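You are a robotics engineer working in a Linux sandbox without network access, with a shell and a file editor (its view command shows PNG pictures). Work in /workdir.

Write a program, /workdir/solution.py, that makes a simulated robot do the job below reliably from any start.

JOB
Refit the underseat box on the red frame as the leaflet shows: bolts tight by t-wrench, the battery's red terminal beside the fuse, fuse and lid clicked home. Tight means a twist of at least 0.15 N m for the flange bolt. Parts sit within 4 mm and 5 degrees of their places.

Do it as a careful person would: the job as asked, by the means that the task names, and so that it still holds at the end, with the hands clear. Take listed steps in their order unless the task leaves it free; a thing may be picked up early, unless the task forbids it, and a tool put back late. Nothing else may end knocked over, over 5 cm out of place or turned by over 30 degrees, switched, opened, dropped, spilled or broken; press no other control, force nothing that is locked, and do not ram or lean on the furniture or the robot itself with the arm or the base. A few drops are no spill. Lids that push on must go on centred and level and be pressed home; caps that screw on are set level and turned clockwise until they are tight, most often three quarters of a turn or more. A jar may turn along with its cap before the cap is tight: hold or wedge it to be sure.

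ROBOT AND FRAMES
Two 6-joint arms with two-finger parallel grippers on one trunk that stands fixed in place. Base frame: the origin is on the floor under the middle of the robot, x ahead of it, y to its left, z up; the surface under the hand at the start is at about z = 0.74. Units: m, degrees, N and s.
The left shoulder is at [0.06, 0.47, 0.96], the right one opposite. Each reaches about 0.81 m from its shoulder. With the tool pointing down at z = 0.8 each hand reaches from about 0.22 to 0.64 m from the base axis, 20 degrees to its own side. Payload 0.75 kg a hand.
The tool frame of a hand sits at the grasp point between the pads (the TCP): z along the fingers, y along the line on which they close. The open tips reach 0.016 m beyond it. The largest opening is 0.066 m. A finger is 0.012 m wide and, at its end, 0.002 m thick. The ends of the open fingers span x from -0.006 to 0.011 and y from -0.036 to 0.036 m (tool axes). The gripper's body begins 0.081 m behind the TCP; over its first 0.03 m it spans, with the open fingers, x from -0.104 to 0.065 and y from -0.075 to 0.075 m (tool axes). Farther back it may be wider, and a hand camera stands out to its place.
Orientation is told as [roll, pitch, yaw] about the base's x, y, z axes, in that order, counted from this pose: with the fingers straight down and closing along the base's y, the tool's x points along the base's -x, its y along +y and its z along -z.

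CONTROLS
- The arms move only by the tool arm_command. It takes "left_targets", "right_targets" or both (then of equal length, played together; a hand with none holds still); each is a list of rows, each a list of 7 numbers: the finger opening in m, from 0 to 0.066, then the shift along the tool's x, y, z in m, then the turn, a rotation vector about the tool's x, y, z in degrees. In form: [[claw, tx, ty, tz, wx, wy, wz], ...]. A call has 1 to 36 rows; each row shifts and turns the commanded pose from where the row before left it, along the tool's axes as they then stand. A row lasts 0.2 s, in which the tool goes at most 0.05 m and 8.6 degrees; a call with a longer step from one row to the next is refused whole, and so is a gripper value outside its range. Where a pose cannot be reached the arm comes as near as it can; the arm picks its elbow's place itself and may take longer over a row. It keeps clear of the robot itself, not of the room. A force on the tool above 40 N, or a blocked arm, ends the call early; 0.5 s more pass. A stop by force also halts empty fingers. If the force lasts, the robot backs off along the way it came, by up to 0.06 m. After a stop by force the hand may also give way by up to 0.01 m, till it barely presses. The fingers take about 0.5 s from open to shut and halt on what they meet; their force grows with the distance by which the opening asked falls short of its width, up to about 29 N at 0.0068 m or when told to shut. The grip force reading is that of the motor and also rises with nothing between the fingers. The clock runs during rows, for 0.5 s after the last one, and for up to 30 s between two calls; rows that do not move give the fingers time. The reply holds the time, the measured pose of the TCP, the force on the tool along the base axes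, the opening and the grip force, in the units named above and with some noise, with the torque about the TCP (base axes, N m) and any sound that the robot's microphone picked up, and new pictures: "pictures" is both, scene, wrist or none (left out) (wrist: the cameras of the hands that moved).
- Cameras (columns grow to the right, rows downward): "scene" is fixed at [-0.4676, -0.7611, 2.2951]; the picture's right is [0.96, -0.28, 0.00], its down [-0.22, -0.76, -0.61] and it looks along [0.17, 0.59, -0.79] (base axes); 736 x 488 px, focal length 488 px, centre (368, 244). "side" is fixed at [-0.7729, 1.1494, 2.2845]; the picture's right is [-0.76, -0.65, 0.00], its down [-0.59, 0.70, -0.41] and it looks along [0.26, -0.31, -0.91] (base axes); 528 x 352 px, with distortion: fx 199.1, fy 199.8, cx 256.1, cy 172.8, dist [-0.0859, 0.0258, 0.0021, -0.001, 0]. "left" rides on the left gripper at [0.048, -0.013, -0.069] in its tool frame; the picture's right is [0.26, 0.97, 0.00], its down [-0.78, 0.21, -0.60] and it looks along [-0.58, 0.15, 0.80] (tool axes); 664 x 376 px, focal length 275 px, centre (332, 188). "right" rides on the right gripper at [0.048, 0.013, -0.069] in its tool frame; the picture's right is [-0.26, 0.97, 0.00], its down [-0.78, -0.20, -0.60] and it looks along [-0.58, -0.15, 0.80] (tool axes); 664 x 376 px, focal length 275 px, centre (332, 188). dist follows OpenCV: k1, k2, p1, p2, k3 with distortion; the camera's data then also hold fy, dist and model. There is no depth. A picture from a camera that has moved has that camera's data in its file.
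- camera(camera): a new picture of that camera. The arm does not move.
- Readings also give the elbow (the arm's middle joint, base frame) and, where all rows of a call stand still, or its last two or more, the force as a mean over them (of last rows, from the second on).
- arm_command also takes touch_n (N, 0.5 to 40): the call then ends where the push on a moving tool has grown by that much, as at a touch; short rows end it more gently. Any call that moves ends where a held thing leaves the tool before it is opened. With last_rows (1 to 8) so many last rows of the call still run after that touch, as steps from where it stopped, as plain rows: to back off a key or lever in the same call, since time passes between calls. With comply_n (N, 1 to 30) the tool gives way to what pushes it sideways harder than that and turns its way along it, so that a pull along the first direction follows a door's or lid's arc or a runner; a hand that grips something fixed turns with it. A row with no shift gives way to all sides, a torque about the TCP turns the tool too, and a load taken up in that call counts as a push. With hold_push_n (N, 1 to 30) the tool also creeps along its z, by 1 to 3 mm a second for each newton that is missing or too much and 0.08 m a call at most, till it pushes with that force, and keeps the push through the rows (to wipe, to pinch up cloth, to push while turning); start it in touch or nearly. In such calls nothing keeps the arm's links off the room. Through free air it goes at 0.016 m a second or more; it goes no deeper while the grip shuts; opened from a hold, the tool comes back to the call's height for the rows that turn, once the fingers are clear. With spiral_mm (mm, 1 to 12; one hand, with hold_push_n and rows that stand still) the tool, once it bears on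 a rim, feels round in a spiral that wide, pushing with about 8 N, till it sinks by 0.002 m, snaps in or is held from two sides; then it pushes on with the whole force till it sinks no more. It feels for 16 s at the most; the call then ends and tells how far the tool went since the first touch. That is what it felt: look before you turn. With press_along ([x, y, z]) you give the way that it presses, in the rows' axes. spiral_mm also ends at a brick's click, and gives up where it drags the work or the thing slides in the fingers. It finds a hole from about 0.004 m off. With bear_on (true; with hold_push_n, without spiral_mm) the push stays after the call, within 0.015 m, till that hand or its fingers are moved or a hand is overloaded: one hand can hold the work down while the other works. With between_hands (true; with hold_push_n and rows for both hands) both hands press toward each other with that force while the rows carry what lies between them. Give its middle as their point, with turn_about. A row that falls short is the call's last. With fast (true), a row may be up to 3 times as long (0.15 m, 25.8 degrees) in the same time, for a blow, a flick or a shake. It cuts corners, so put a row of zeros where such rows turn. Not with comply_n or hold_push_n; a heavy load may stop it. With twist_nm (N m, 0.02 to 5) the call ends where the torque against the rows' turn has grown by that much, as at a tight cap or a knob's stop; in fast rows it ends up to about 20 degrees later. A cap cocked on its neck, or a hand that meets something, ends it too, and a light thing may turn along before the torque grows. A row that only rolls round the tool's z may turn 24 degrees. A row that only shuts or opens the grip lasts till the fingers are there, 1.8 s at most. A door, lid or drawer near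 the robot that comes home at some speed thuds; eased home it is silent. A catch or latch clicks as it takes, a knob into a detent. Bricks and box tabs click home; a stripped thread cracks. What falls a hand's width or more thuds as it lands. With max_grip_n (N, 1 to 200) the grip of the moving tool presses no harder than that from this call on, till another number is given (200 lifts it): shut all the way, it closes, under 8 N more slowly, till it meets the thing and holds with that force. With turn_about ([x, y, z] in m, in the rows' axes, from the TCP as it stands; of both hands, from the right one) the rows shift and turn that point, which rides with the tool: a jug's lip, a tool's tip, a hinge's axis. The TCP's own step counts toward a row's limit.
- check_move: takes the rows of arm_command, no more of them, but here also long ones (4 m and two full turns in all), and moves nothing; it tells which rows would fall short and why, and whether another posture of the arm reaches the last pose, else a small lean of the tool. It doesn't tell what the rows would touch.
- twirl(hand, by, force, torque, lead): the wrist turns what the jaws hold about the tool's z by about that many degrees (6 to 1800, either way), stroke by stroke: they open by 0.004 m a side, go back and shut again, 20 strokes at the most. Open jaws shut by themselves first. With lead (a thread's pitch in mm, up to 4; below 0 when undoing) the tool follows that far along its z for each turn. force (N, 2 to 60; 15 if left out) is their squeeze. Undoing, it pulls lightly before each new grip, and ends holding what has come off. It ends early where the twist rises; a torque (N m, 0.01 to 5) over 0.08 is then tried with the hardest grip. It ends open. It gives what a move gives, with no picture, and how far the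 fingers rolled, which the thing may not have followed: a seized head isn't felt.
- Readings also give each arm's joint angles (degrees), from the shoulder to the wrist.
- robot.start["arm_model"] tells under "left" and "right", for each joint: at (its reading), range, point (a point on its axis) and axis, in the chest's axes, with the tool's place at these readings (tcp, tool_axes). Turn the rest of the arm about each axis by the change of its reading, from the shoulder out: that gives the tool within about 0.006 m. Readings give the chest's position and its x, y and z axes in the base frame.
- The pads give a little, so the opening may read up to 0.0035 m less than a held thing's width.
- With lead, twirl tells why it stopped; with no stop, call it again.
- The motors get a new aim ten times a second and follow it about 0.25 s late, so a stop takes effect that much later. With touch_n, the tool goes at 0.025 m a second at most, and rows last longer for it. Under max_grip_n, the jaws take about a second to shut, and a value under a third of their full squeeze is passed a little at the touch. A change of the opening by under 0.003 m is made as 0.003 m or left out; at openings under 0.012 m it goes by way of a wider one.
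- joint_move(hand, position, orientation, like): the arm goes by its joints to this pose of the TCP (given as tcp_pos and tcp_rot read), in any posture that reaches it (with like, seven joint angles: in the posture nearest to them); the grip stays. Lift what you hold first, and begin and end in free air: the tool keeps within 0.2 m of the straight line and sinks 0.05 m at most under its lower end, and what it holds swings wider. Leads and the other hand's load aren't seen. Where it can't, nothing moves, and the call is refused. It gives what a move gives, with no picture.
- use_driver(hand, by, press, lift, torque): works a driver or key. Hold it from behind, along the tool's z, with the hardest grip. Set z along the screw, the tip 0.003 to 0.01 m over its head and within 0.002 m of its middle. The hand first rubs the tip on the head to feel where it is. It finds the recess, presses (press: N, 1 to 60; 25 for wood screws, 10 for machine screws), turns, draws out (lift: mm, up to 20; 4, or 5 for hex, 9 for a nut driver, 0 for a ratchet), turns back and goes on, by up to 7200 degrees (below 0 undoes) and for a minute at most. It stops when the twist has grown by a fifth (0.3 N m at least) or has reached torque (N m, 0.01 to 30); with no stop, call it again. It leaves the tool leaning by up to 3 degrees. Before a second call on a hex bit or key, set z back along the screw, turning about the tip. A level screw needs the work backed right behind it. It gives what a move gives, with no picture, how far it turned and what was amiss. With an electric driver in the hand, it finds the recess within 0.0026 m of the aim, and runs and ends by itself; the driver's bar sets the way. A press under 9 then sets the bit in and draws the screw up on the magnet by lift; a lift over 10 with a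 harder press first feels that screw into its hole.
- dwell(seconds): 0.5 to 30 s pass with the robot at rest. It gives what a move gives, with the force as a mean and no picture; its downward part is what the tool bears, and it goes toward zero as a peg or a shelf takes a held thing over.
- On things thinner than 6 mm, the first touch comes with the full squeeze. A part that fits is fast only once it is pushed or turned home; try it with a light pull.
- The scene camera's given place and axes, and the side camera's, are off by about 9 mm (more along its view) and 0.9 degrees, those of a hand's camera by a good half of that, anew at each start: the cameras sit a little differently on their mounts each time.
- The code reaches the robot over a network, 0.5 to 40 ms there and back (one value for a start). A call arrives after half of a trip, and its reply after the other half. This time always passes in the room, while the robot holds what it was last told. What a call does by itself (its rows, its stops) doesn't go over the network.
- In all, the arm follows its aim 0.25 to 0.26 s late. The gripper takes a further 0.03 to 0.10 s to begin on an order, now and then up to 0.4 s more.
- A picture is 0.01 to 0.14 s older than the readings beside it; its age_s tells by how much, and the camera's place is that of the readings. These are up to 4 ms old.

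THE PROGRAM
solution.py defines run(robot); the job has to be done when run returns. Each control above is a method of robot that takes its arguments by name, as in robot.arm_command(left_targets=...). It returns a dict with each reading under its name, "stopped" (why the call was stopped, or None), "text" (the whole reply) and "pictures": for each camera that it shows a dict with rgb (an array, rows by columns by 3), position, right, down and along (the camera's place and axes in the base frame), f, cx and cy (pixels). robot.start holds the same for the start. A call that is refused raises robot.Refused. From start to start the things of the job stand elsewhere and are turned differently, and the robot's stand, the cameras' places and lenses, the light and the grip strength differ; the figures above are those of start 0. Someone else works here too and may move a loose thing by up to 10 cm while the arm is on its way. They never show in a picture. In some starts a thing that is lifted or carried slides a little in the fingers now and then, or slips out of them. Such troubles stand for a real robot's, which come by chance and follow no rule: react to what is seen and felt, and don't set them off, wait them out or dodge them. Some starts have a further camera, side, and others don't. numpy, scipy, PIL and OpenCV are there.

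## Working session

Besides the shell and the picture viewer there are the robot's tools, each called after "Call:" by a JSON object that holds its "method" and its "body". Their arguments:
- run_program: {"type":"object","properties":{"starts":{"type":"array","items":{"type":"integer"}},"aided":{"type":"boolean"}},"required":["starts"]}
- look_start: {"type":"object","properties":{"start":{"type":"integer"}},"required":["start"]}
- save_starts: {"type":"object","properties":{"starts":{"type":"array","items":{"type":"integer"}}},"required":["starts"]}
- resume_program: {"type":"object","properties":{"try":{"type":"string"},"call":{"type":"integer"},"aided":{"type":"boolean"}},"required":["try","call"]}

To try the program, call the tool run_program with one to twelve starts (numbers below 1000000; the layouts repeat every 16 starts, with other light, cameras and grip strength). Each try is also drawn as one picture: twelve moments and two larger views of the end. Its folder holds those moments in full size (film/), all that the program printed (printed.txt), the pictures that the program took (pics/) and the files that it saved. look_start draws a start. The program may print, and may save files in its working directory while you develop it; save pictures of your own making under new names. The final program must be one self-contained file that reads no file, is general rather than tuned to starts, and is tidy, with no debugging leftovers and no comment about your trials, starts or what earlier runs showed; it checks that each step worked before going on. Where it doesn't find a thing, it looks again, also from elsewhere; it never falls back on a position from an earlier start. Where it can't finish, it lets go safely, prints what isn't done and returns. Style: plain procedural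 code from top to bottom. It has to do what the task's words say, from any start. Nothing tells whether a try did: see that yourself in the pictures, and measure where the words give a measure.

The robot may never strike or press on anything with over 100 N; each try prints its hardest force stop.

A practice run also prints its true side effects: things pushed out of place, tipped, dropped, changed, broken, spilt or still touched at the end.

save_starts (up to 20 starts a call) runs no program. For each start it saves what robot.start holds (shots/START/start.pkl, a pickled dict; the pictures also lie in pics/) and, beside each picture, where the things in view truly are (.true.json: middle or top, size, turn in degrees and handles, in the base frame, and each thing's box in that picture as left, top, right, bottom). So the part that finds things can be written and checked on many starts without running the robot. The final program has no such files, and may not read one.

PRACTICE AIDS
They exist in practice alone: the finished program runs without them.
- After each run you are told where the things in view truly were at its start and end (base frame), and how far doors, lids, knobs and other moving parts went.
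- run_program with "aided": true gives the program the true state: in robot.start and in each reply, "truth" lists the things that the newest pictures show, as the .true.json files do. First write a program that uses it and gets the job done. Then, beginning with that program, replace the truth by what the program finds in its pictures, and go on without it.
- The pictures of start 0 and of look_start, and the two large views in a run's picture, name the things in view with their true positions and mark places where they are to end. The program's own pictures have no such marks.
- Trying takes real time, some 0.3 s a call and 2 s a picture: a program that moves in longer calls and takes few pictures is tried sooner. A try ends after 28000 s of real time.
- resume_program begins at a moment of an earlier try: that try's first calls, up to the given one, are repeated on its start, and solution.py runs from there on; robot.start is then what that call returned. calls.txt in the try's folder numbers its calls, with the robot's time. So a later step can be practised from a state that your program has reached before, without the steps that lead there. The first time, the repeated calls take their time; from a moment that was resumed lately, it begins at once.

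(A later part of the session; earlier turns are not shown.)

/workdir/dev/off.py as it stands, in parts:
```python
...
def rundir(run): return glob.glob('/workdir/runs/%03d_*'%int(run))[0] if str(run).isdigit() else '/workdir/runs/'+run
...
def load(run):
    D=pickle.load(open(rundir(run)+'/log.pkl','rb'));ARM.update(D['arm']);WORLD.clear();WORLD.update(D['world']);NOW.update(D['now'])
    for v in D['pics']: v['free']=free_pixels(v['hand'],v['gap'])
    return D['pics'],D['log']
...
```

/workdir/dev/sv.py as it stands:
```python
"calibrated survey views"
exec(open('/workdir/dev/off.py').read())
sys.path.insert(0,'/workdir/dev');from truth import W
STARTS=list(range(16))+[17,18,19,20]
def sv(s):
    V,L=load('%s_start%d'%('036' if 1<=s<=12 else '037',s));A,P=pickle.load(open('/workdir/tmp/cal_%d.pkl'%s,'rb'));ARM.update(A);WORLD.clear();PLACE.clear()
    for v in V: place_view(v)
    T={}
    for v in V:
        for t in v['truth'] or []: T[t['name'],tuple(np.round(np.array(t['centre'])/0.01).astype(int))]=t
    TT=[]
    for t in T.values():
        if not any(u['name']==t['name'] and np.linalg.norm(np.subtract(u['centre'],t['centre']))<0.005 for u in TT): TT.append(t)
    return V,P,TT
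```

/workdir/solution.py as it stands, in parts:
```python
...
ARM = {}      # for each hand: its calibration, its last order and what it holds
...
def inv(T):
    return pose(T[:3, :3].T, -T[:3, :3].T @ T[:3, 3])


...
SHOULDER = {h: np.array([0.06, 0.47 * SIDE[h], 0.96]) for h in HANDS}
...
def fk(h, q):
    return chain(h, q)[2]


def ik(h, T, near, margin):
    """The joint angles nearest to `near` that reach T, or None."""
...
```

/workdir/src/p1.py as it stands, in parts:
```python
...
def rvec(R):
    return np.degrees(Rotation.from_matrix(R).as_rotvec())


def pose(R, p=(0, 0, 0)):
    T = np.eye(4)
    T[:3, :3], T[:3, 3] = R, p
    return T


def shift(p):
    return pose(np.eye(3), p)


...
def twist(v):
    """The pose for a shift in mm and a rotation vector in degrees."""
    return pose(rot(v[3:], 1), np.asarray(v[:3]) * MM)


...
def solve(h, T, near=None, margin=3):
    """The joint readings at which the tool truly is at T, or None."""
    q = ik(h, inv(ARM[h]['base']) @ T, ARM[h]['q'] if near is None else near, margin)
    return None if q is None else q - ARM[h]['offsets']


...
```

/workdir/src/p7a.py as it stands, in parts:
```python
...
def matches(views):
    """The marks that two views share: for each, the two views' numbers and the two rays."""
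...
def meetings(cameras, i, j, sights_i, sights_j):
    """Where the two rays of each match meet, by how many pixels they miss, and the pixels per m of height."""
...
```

View /workdir/tmp/a.png

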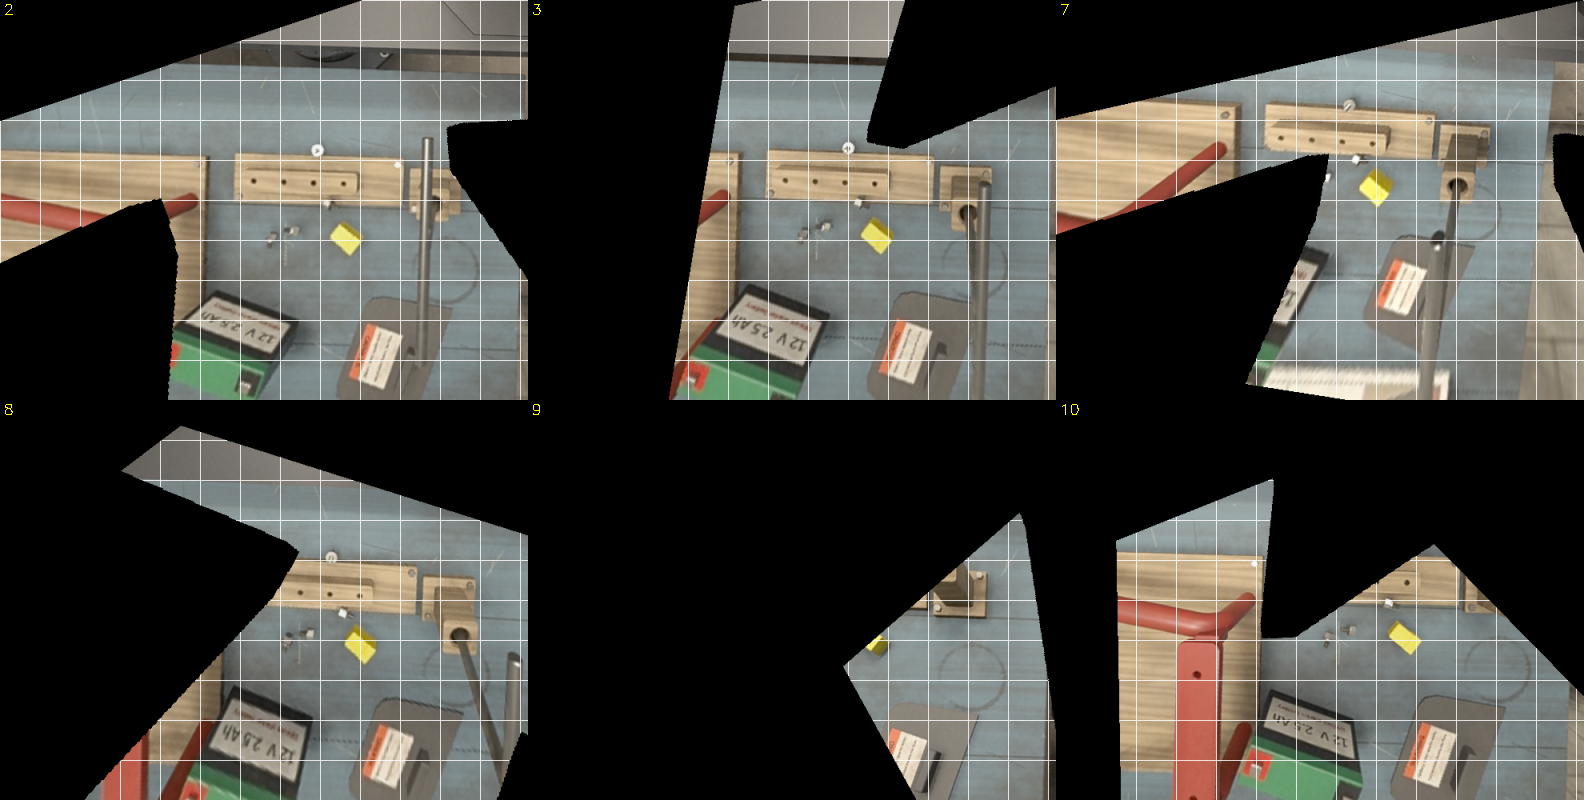

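```bash
cd /workdir; export OMP_NUM_THREADS=1; cat > tmp/t12.py <<'EOF'
exec(open('/workdir/dev/sv.py').read())
for s in map(int,sys.argv[1:]):
    V,P,T=sv(s);V=V[:20];L=pickle.load(open(rundir('%s_start%d'%('036' if 1<=s<=12 else '037',s))+'/log.pkl','rb'))['log']
    i,j,a,b,n=matches(V);C=np.array([v['camera'] for v in V]);p,m,sh=meetings(C,i,j,a,b)
    print('start',s,ARM['left']['offsets'].round(1))
    for k,v in enumerate(V):
        mine=(i==k)|(j==k);oor='reach' in L[v['call']-2][2]['text']
        if not mine.any(): continue
        med=np.median(np.abs(m[mine]))
        if med<0.8 and not oor: continue
        # PnP: partner rays on the table plane
        o=np.where(i==k,j,i)[mine];so=np.where((i==k)[:,None],b,a)[mine];sk=np.where((i==k)[:,None],a,b)[mine]
        d=np.einsum('nij,nj->ni',C[o,:3,:3],so);G=C[o,:3,3]+d*((0.742-C[o,2,3])/d[:,2])[:,None]
        ok,r,t,inl=cv2.solvePnPRansac(G,(sk[:,:2]/sk[:,2:]),np.eye(3),None,reprojectionError=0.008,iterationsCount=2000)
        if not ok: print(k,'no');continue
        Ck=inv(pose(cv2.Rodrigues(r)[0],t.ravel()));Tt=Ck@inv(ARM['left']['mount']);q=solve('left',Tt,v['q'],-30)
        print(k,'OOR' if oor else '   ','med %.1f'%med,len(inl),mine.sum(),v['q'].round(),'dpos',((Ck-C[k])[:3,3]*1000).round(),'drot',rvec(Ck[:3,:3]@C[k,:3,:3].T).round(1),'dq',None if q is None else (q-v['q']).round(1))
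EOF
python tmp/t12.py 10 1 4 7 9 > tmp/o1.txt & python tmp/t12.py 12 0 15 18 2 13 5 > tmp/o2.txt; wait; cat tmp/o1.txt tmp/o2.txt
```

```text
start 10 [-1.9 -0.2 -0.3  1.2 -5.6  2.2]
3     med 1.5 642 1660 [ -0. -71. 155. -43.  60. -73.] dpos [ 1.  6. -2.] drot [-1.  -0.4 -0.3] dq [11.6  0.5  0.9 -8.1  7.2 11. ]
6     med 0.8 228 789 [ -61.   -2.  102.    8.   34. -122.] dpos [-14.   8.  -1.] drot [-0.9 -1.1 -0.8] dq [-1.3 -2.5  3.5  2.5 -2.1 -2.2]
7 OOR med 22.4 143 1098 [-69. -74. 149.   8.  88. -67.] dpos [885.  73.  42.] drot [ -3.4 101.8  -1.9] dq None
8     med 4.4 124 1201 [-73. -29. 125.  19.  94. -48.] dpos [894. -65. -40.] drot [  6.1 108.3   1.2] dq None
9     med 2.2 206 680 [ 21.  37.  36. -27.  95. -94.] dpos [ -3. -39.  13.] drot [ 5.5 -0.  -0.7] dq [-5.1 -3.7  2.7  6.4 -1.4 -2. ]
16     med 0.9 18 328 [-75. -27. 135.  39.  39.  78.] dpos [-136. -295.  147.] drot [ 41.9 -15.6  -2.7] dq None
start 1 [-0.6  0.4  0.1  1.6 -2.1 -1.3]
1 OOR med 4.2 153 1028 [-70. -74. 149.   9.  89. -67.] dpos [925.  -9.  72.] drot [  1.6 105.5   0.4] dq None
start 4 [-1.5  0.2  0.   4.2 -0.1 -3.5]
6     med 2.1 270 1506 [  3. -71. 154. -45.  62. -70.] dpos [-33.  12. -42.] drot [-1.3 -6.8 -1. ] dq [99.  -8.7 10.8 -5.  74.1 71.8]
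8 OOR med 0.5 118 813 [-72. -73. 148.   9.  90. -70.] dpos [637.  49.  34.] drot [-7.1 88.9 -0.6] dq None
start 7 [-0.6  0.2  0.4  2.1 -2.1  2. ]
7     med 0.9 216 1108 [  3. -71. 154. -45.  62. -71.] dpos [ -9.   3. -25.] drot [-1.2 -2.9  0.3] dq [ 9.8 -4.7  6.4 -7.6  3.6 10.9]
18 OOR med 2.0 122 699 [-70. -74. 148.   9.  90. -65.] dpos [844. -43.  47.] drot [  5.6 102.2  -0.4] dq None
start 9 [ 1.   0.4 -0.4 -0.8  3.4  2.5]
11 OOR med 9.1 154 572 [-68. -74. 149.   8.  89. -65.] dpos [679. -10.  48.] drot [-1.7 93.7 -0.1] dq None
start 12 [ 0.2 -0.1 -0.2 -1.   1.1 -0.1]
7 OOR med 0.8 42 524 [-70. -74. 149.   9.  89. -68.] dpos [670.  13. 106.] drot [-0.8 87.5 -2. ] dq None
start 0 [ 0.  -0.2 -0.  -1.1 -0.7 -0.7]
3 OOR med 0.4 90 420 [-70. -73. 148.   9.  89. -64.] dpos [-0. 21. 14.] drot [-2.   1.2 -1.4] dq [ 92.6  -1.6  -2.4 -25.4  14.3  88. ]
start 15 [-0.4  0.6 -0.2  0.5 -0.6  1.4]
1 OOR med 1.8 267 1288 [-68. -73. 148.   9.  90. -64.] dpos [16. -7. 19.] drot [0.7 1.9 0.7] dq [22.2  5.7 -4.4 -6.8 -1.9 20.5]
start 18 [ 0.1  0.   0.3 -0.5  0.6  1.2]
3 OOR med 0.4 114 780 [-68. -73. 149.   8.  89. -63.] dpos [940. -27.  31.] drot [  3.1 113.2  -0.1] dq None
start 2 [ 0.1  0.   0.3 -0.5  0.6  1.2]
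16 OOR med 0.4 173 789 [-73. -72. 148.  10.  90. -67.] dpos [ 4.  1. 20.] drot [-0.7  2.1  0.4] dq [21.1  1.8 -3.9 -7.2  0.7 19.6]
start 13 [ 1.5 -0.1  0.  -5.  -0.7  1.1]
start 5 [-0.8 -0.6 -0.1  2.8  2.   3.7]
```

```bash
cd /workdir; export OMP_NUM_THREADS=1; cat > tmp/t13.py <<'EOF'
exec(open('/workdir/dev/sv.py').read())
def model(h,q,p):
    S=shift(SHOULDER[h]);pre=S@twist(p[3])@inv(S)
    q2=ik(h,pre@fk(h,q)@twist(p[4]),q,-50)
    if q2 is None: q2=q
    return S@twist(p[0])@inv(S)@fk(h,q2+p[1])@MOUNT[h]@twist(p[2])
for s in map(int,sys.argv[1:]):
    V,P,T=sv(s)
    i,j,a,b,n=matches(V);N=len(i)
    def obs(x):
        x=x.reshape(2,5,6);C=np.array([model(v['hand'],v['q'],x[int(v['hand']=='right')]) for v in V]);p,m,sh=meetings(C,i,j,a,b);return np.r_[m,(p[:,2]-0.74)*sh],p
    o=[1,1,1,2.5,2.5,2];m=[4,4,9,.3,.3,.3];z=[1e-4]*6
    for tag,d in(('base',[2,2,1,.3,.3,.02]+o+m+z+z),('pre3',z+o+m+[15,15,15,1e-4,1e-4,1e-4]+z),('pre6',z+o+m+[15,15,15,1,1,1]+z),('all',[2,2,1,.3,.3,.02]+o+m+[15,15,15,1,1,1]+[5,5,5,1,1,1])):
        d=np.tile(d,2);x=np.zeros(60);use=np.flatnonzero(d>1e-3)
        for sc in(40,25,15,10,6,4,3,2,1.5,1,.9,.8,.8,.8):
            e,p=obs(x);J=np.transpose([obs(x+st)[0]-e for st in (np.diag(d)*0.01)[use]])/0.01
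            w=np.r_[np.ones(N),(np.abs(p[:,2]-0.74)<0.004)*(sc<1)*0.5]/np.tile(1+n/20,2)/(1+(e/sc)**2)**2
            x[use]-=d[use]*np.linalg.solve((J.T*w)@J+np.eye(len(use)),(J.T*w)@e+x[use]/d[use])
        e,p=obs(x);e=e[:N];print(s,tag,'cost %.1f'%np.sum(e**2/(1+(e/.8)**2)/(1+n/20)),np.percentile(np.abs(e),[25,50,75]).round(3))
        for r in x[use].reshape(2,-1): print('      ',r.round(2))
EOF
python tmp/t13.py 10 0 > tmp/o1.txt & python tmp/t13.py 13 9 > tmp/o2.txt; wait; cat tmp/o1.txt tmp/o2.txt
```

```text
10 base cost 1435.5 [0.227 0.586 2.048]
       [-1.05  0.7   1.05  0.2   0.31 -0.   -1.82 -0.18 -0.31  1.15 -5.61  2.25 -1.12  1.34  6.84 -0.07 -0.17 -0.05]
       [ 1.05 -0.7   0.13  0.08  0.03 -0.   -2.47 -0.24  0.34  2.74  1.72  4.71  1.75  1.14  8.52  0.07  0.14  0.23]
10 pre3 cost 1273.1 [0.174 0.425 1.735]
       [ -0.71   0.19  -0.42   1.2   -5.58   2.27  -1.05   1.08   6.65  -0.1   -0.16  -0.05 -13.61  -0.48   0.27]
       [-1.41 -0.34  0.47  2.76  1.71  4.77  1.78  1.26  8.71  0.09  0.15  0.24  7.01 -1.23  0.82]
10 pre6 cost 1264.8 [0.173 0.417 1.73 ]
       [ -0.26   0.1   -0.41   1.21  -5.57   2.28  -1.06   1.07   6.53  -0.1   -0.16  -0.05 -17.03  -0.17   0.89  -0.02   0.23  -0.23]
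       [-0.59 -0.27  0.46  2.76  1.71  4.76  1.84  1.21  8.69  0.08  0.15  0.23  6.55 -1.58  0.9   0.06  0.02 -0.59]
10 all cost 1336.6 [0.214 0.513 1.692]
       [ -0.12  -1.1    0.45   0.46  -0.43  -0.    -0.06   0.28  -0.43   1.1   -5.72   1.84 -10.3    4.2    1.66   0.06  -0.37  -0.16 -25.62   4.59   6.45  -0.53   1.56   0.01   0.95   9.85   6.08  -0.22
  -0.08   0.47]
       [ 0.12  1.1  -0.11 -0.05  0.2  -0.   -0.41 -0.26  0.44  2.79  1.72  3.81  0.93  2.53  6.73  0.04  0.06  0.15  4.12  0.35  4.56  0.13  0.73 -0.41 -0.43  0.9   2.5  -0.14  0.    0.96]
0 base cost 993.7 [0.141 0.334 0.807]
       [-0.26  1.56  0.14 -0.12  0.18  0.    0.02 -0.15 -0.01 -1.13 -0.69 -0.71 -5.46 -0.28  1.12 -0.14  0.2   0.16]
       [ 0.26 -1.56  0.19  0.12  0.09 -0.   -1.07 -0.17  0.06  2.28  0.79  0.22 -2.34  5.34  6.39 -0.5  -0.02  0.01]
0 pre3 cost 992.6 [0.141 0.334 0.804]
       [ 0.33 -0.16  0.   -1.14 -0.7  -0.72 -5.52 -0.38  1.16 -0.15  0.21  0.17  1.06  0.26 -0.76]
       [-0.81 -0.26  0.14  2.3   0.8   0.25 -2.26  5.37  6.4  -0.5  -0.02  0.01  6.91 -1.1  -0.1 ]
0 pre6 cost 985.1 [0.139 0.33  0.797]
       [ 0.19 -0.16  0.02 -1.13 -0.69 -0.71 -5.5  -0.25  1.13 -0.14  0.2   0.16 -0.53  0.87  0.3  -0.12  0.22  0.19]
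       [-0.35 -0.16  0.13  2.29  0.8   0.24 -2.26  5.3   6.43 -0.52 -0.02  0.    6.01 -1.95 -0.19  0.15  0.06 -0.35]
0 all cost 980.6 [0.136 0.326 0.795]
       [-0.04  0.25 -0.16 -0.04  0.03  0.    0.19 -0.16  0.01 -1.13 -0.69 -0.57 -3.56 -2.54  1.19 -0.13  0.04  0.03 -0.21 -1.67  0.4  -0.08  0.18  0.19 -2.2  -1.14 -1.41 -0.22  0.05 -0.14]
       [ 0.04 -0.25  0.07  0.02 -0.04 -0.   -0.36 -0.13  0.12  2.3   0.82  0.18 -1.92  5.57  2.48 -0.03 -0.    0.01  6.12 -3.64 -0.39  0.14  0.08 -0.36 -2.49 -1.05  2.91  0.16 -0.49  0.04]
13 base cost 974.8 [0.121 0.284 0.651]
       [ 0.23  2.78  0.05 -0.19  0.04  0.    1.48 -0.16  0.04 -4.99 -0.71  1.1   3.35  0.21  3.14 -0.57 -0.12 -0.08]
       [-0.23 -2.78 -0.32  0.08 -0.13 -0.   -0.56  0.18 -0.2   1.38  0.12  2.05 -1.2  -4.19 -0.66 -0.18  0.09  0.13]
13 pre3 cost 952.1 [0.116 0.267 0.619]
       [ 1.36 -0.31  0.17 -4.97 -0.7   1.12  3.18  0.06  3.12 -0.59 -0.1  -0.06 -1.66  3.64  0.24]
       [-0.72  0.09 -0.18  1.38  0.11  2.04 -1.2  -4.18 -0.67 -0.17  0.09  0.13 -4.18 -0.29  0.64]
13 pre6 cost 937.3 [0.111 0.26  0.61 ]
       [ 0.77 -0.14  0.15 -4.95 -0.71  1.16  3.45  0.16  3.18 -0.58 -0.12 -0.08 -2.53  3.67 -0.13 -0.32  0.05  0.77]
       [-0.25  0.21 -0.21  1.37  0.11  2.05 -1.21 -4.21 -0.66 -0.18  0.09  0.13 -2.32 -1.54 -0.19  0.09 -0.12 -0.25]
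13 all cost 933.4 [0.108 0.254 0.605]
       [ 0.14  0.42 -0.12 -0.2  -0.06  0.    0.8  -0.13  0.14 -4.95 -0.7   0.91  3.38 -1.21  2.81 -0.05 -0.03 -0.02 -2.25  4.25 -0.39 -0.14  0.05  0.8  -1.84  0.37 -0.99 -0.02 -0.55  0.23]
       [-0.14 -0.42 -0.26  0.01  0.02 -0.   -0.21  0.2  -0.21  1.38  0.11  1.64 -1.51 -3.03  0.87 -0.01  0.    0.06 -0.53 -0.24  0.23  0.06 -0.16 -0.21  1.51  0.89 -0.6  -0.07 -0.21  0.41]
9 base cost 1036.0 [0.145 0.339 0.879]
       [ 0.42  1.84  0.25  0.04 -0.08  0.    0.93  0.36 -0.46 -0.75  3.36  2.54  1.33  0.25  2.26  0.46  0.01  0.07]
       [-0.42 -1.84 -0.81  0.02  0.16  0.    0.77  0.27 -0.87  0.45 -0.26 -3.57 -0.2   2.04  2.21 -0.23 -0.13 -0.2 ]
9 pre3 cost 1036.2 [0.153 0.363 0.906]
       [ 0.25  0.16 -0.27 -0.74  3.38  2.54  1.27  0.14  1.77  0.46  0.    0.06 18.01  1.2  -0.5 ]
       [ 0.03  0.28 -0.86  0.46 -0.26 -3.56 -0.13  2.    2.23 -0.24 -0.14 -0.2   3.08 -1.61 -2.1 ]
9 pre6 cost 1021.0 [0.145 0.344 0.871]
       [ 0.03  0.31 -0.32 -0.75  3.37  2.54  1.13  0.06  1.84  0.45  0.02  0.08 17.29  0.12  0.08 -0.04  0.18  0.03]
       [-0.08  0.26 -0.86  0.46 -0.27 -3.56 -0.11  2.04  2.22 -0.23 -0.14 -0.21  0.36 -2.89  0.13 -0.    0.5  -0.08]
9 all cost 947.0 [0.133 0.319 0.738]
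       [ 0.13 -0.31 -0.99  0.15 -0.02  0.    0.31  0.37 -0.43 -0.73  3.39  2.03 -5.82  4.49 -0.32  0.26 -0.22 -0.07  9.12  7.17  1.83 -0.07 -0.12  0.32  4.14  6.96  4.95 -0.26  0.23  0.51]
       [-0.13  0.31  0.08  0.02  0.01  0.    0.21  0.24 -0.86  0.45 -0.26 -2.86 -0.32  1.35  1.29 -0.03  0.02 -0.07  2.66  2.98 -1.45  0.04  0.11  0.21 -1.32 -0.32  0.13  0.24 -0.16 -0.71]
```

```bash
cd /workdir; ls; ls src dev tmp | head -150; wc -l src/*.py
```

```text
dev
pics
runs
shots
solution.py
src
start0
tmp
dev:
ba0.py
ba1.py
base0.py
bx.py
c0.py
c1.py
cal0.py
cv.py
dbg.py
e1.py
e10.py
e11.py
e12.py
e13.py
e14.py
e15.py
e16.py
e17.py
e18.py
e19.py
e2.py
e20.py
e21.py
e22.py
e23.py
e24.py
e3.py
e4.py
e5.py
e6.py
e7.py
e8.py
e9.py
edgefit.py
fit0.py
k2.py
k3.py
kba.py
kin.py
lay.py
ld.py
mk.sh
mont.py
mot0.py
mot1.py
off.py
old_p6.py
ortho.py
sh.py
sv.py
truth.py
w0.py
w1.py

src:
p1.py
p2.py
p3.py
p4.py
p5.py
p6.py
p7.py
p7a.py
p8.py

tmp:
Tbox0.pkl
a.png
b.png
ba_004_start0.pkl
ba_all0.pkl
cal0.pkl
cal_0.pkl
cal_1.pkl
cal_10.pkl
cal_11.pkl
cal_12.pkl
cal_13.pkl
cal_14.pkl
cal_15.pkl
cal_17.pkl
cal_18.pkl
cal_19.pkl
cal_2.pkl
cal_20.pkl
cal_3.pkl
cal_4.pkl
cal_5.pkl
cal_6.pkl
cal_7.pkl
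cal_8.pkl
cal_9.pkl
fr.pkl
kba_full.pkl
kba_grav+intr+base.pkl
kba_grav+intr+s+f1.pkl
kba_grav+intr.pkl
kba_grav.pkl
kba_off.pkl
m_left_0.png
m_left_12.png
m_left_6.png
m_right_0.png
m_right_12.png
m_right_6.png
m_scene_0.png
m_scene_12.png
m_scene_6.png
m_side_0.png
m_side_12.png
m_side_6.png
o1.txt
o2.txt
t1.py
t10.py
t11.py
t12.py
t13.py
t2.py
t3.py
t4.py
t5.py
t6.py
t7.py
t8.py
t9.py
  225 src/p1.py
  131 src/p2.py
  132 src/p3.py
  210 src/p4.py
   78 src/p5.py
  149 src/p6.py
   20 src/p7.py
   87 src/p7a.py
  116 src/p8.py
 1148 total
```

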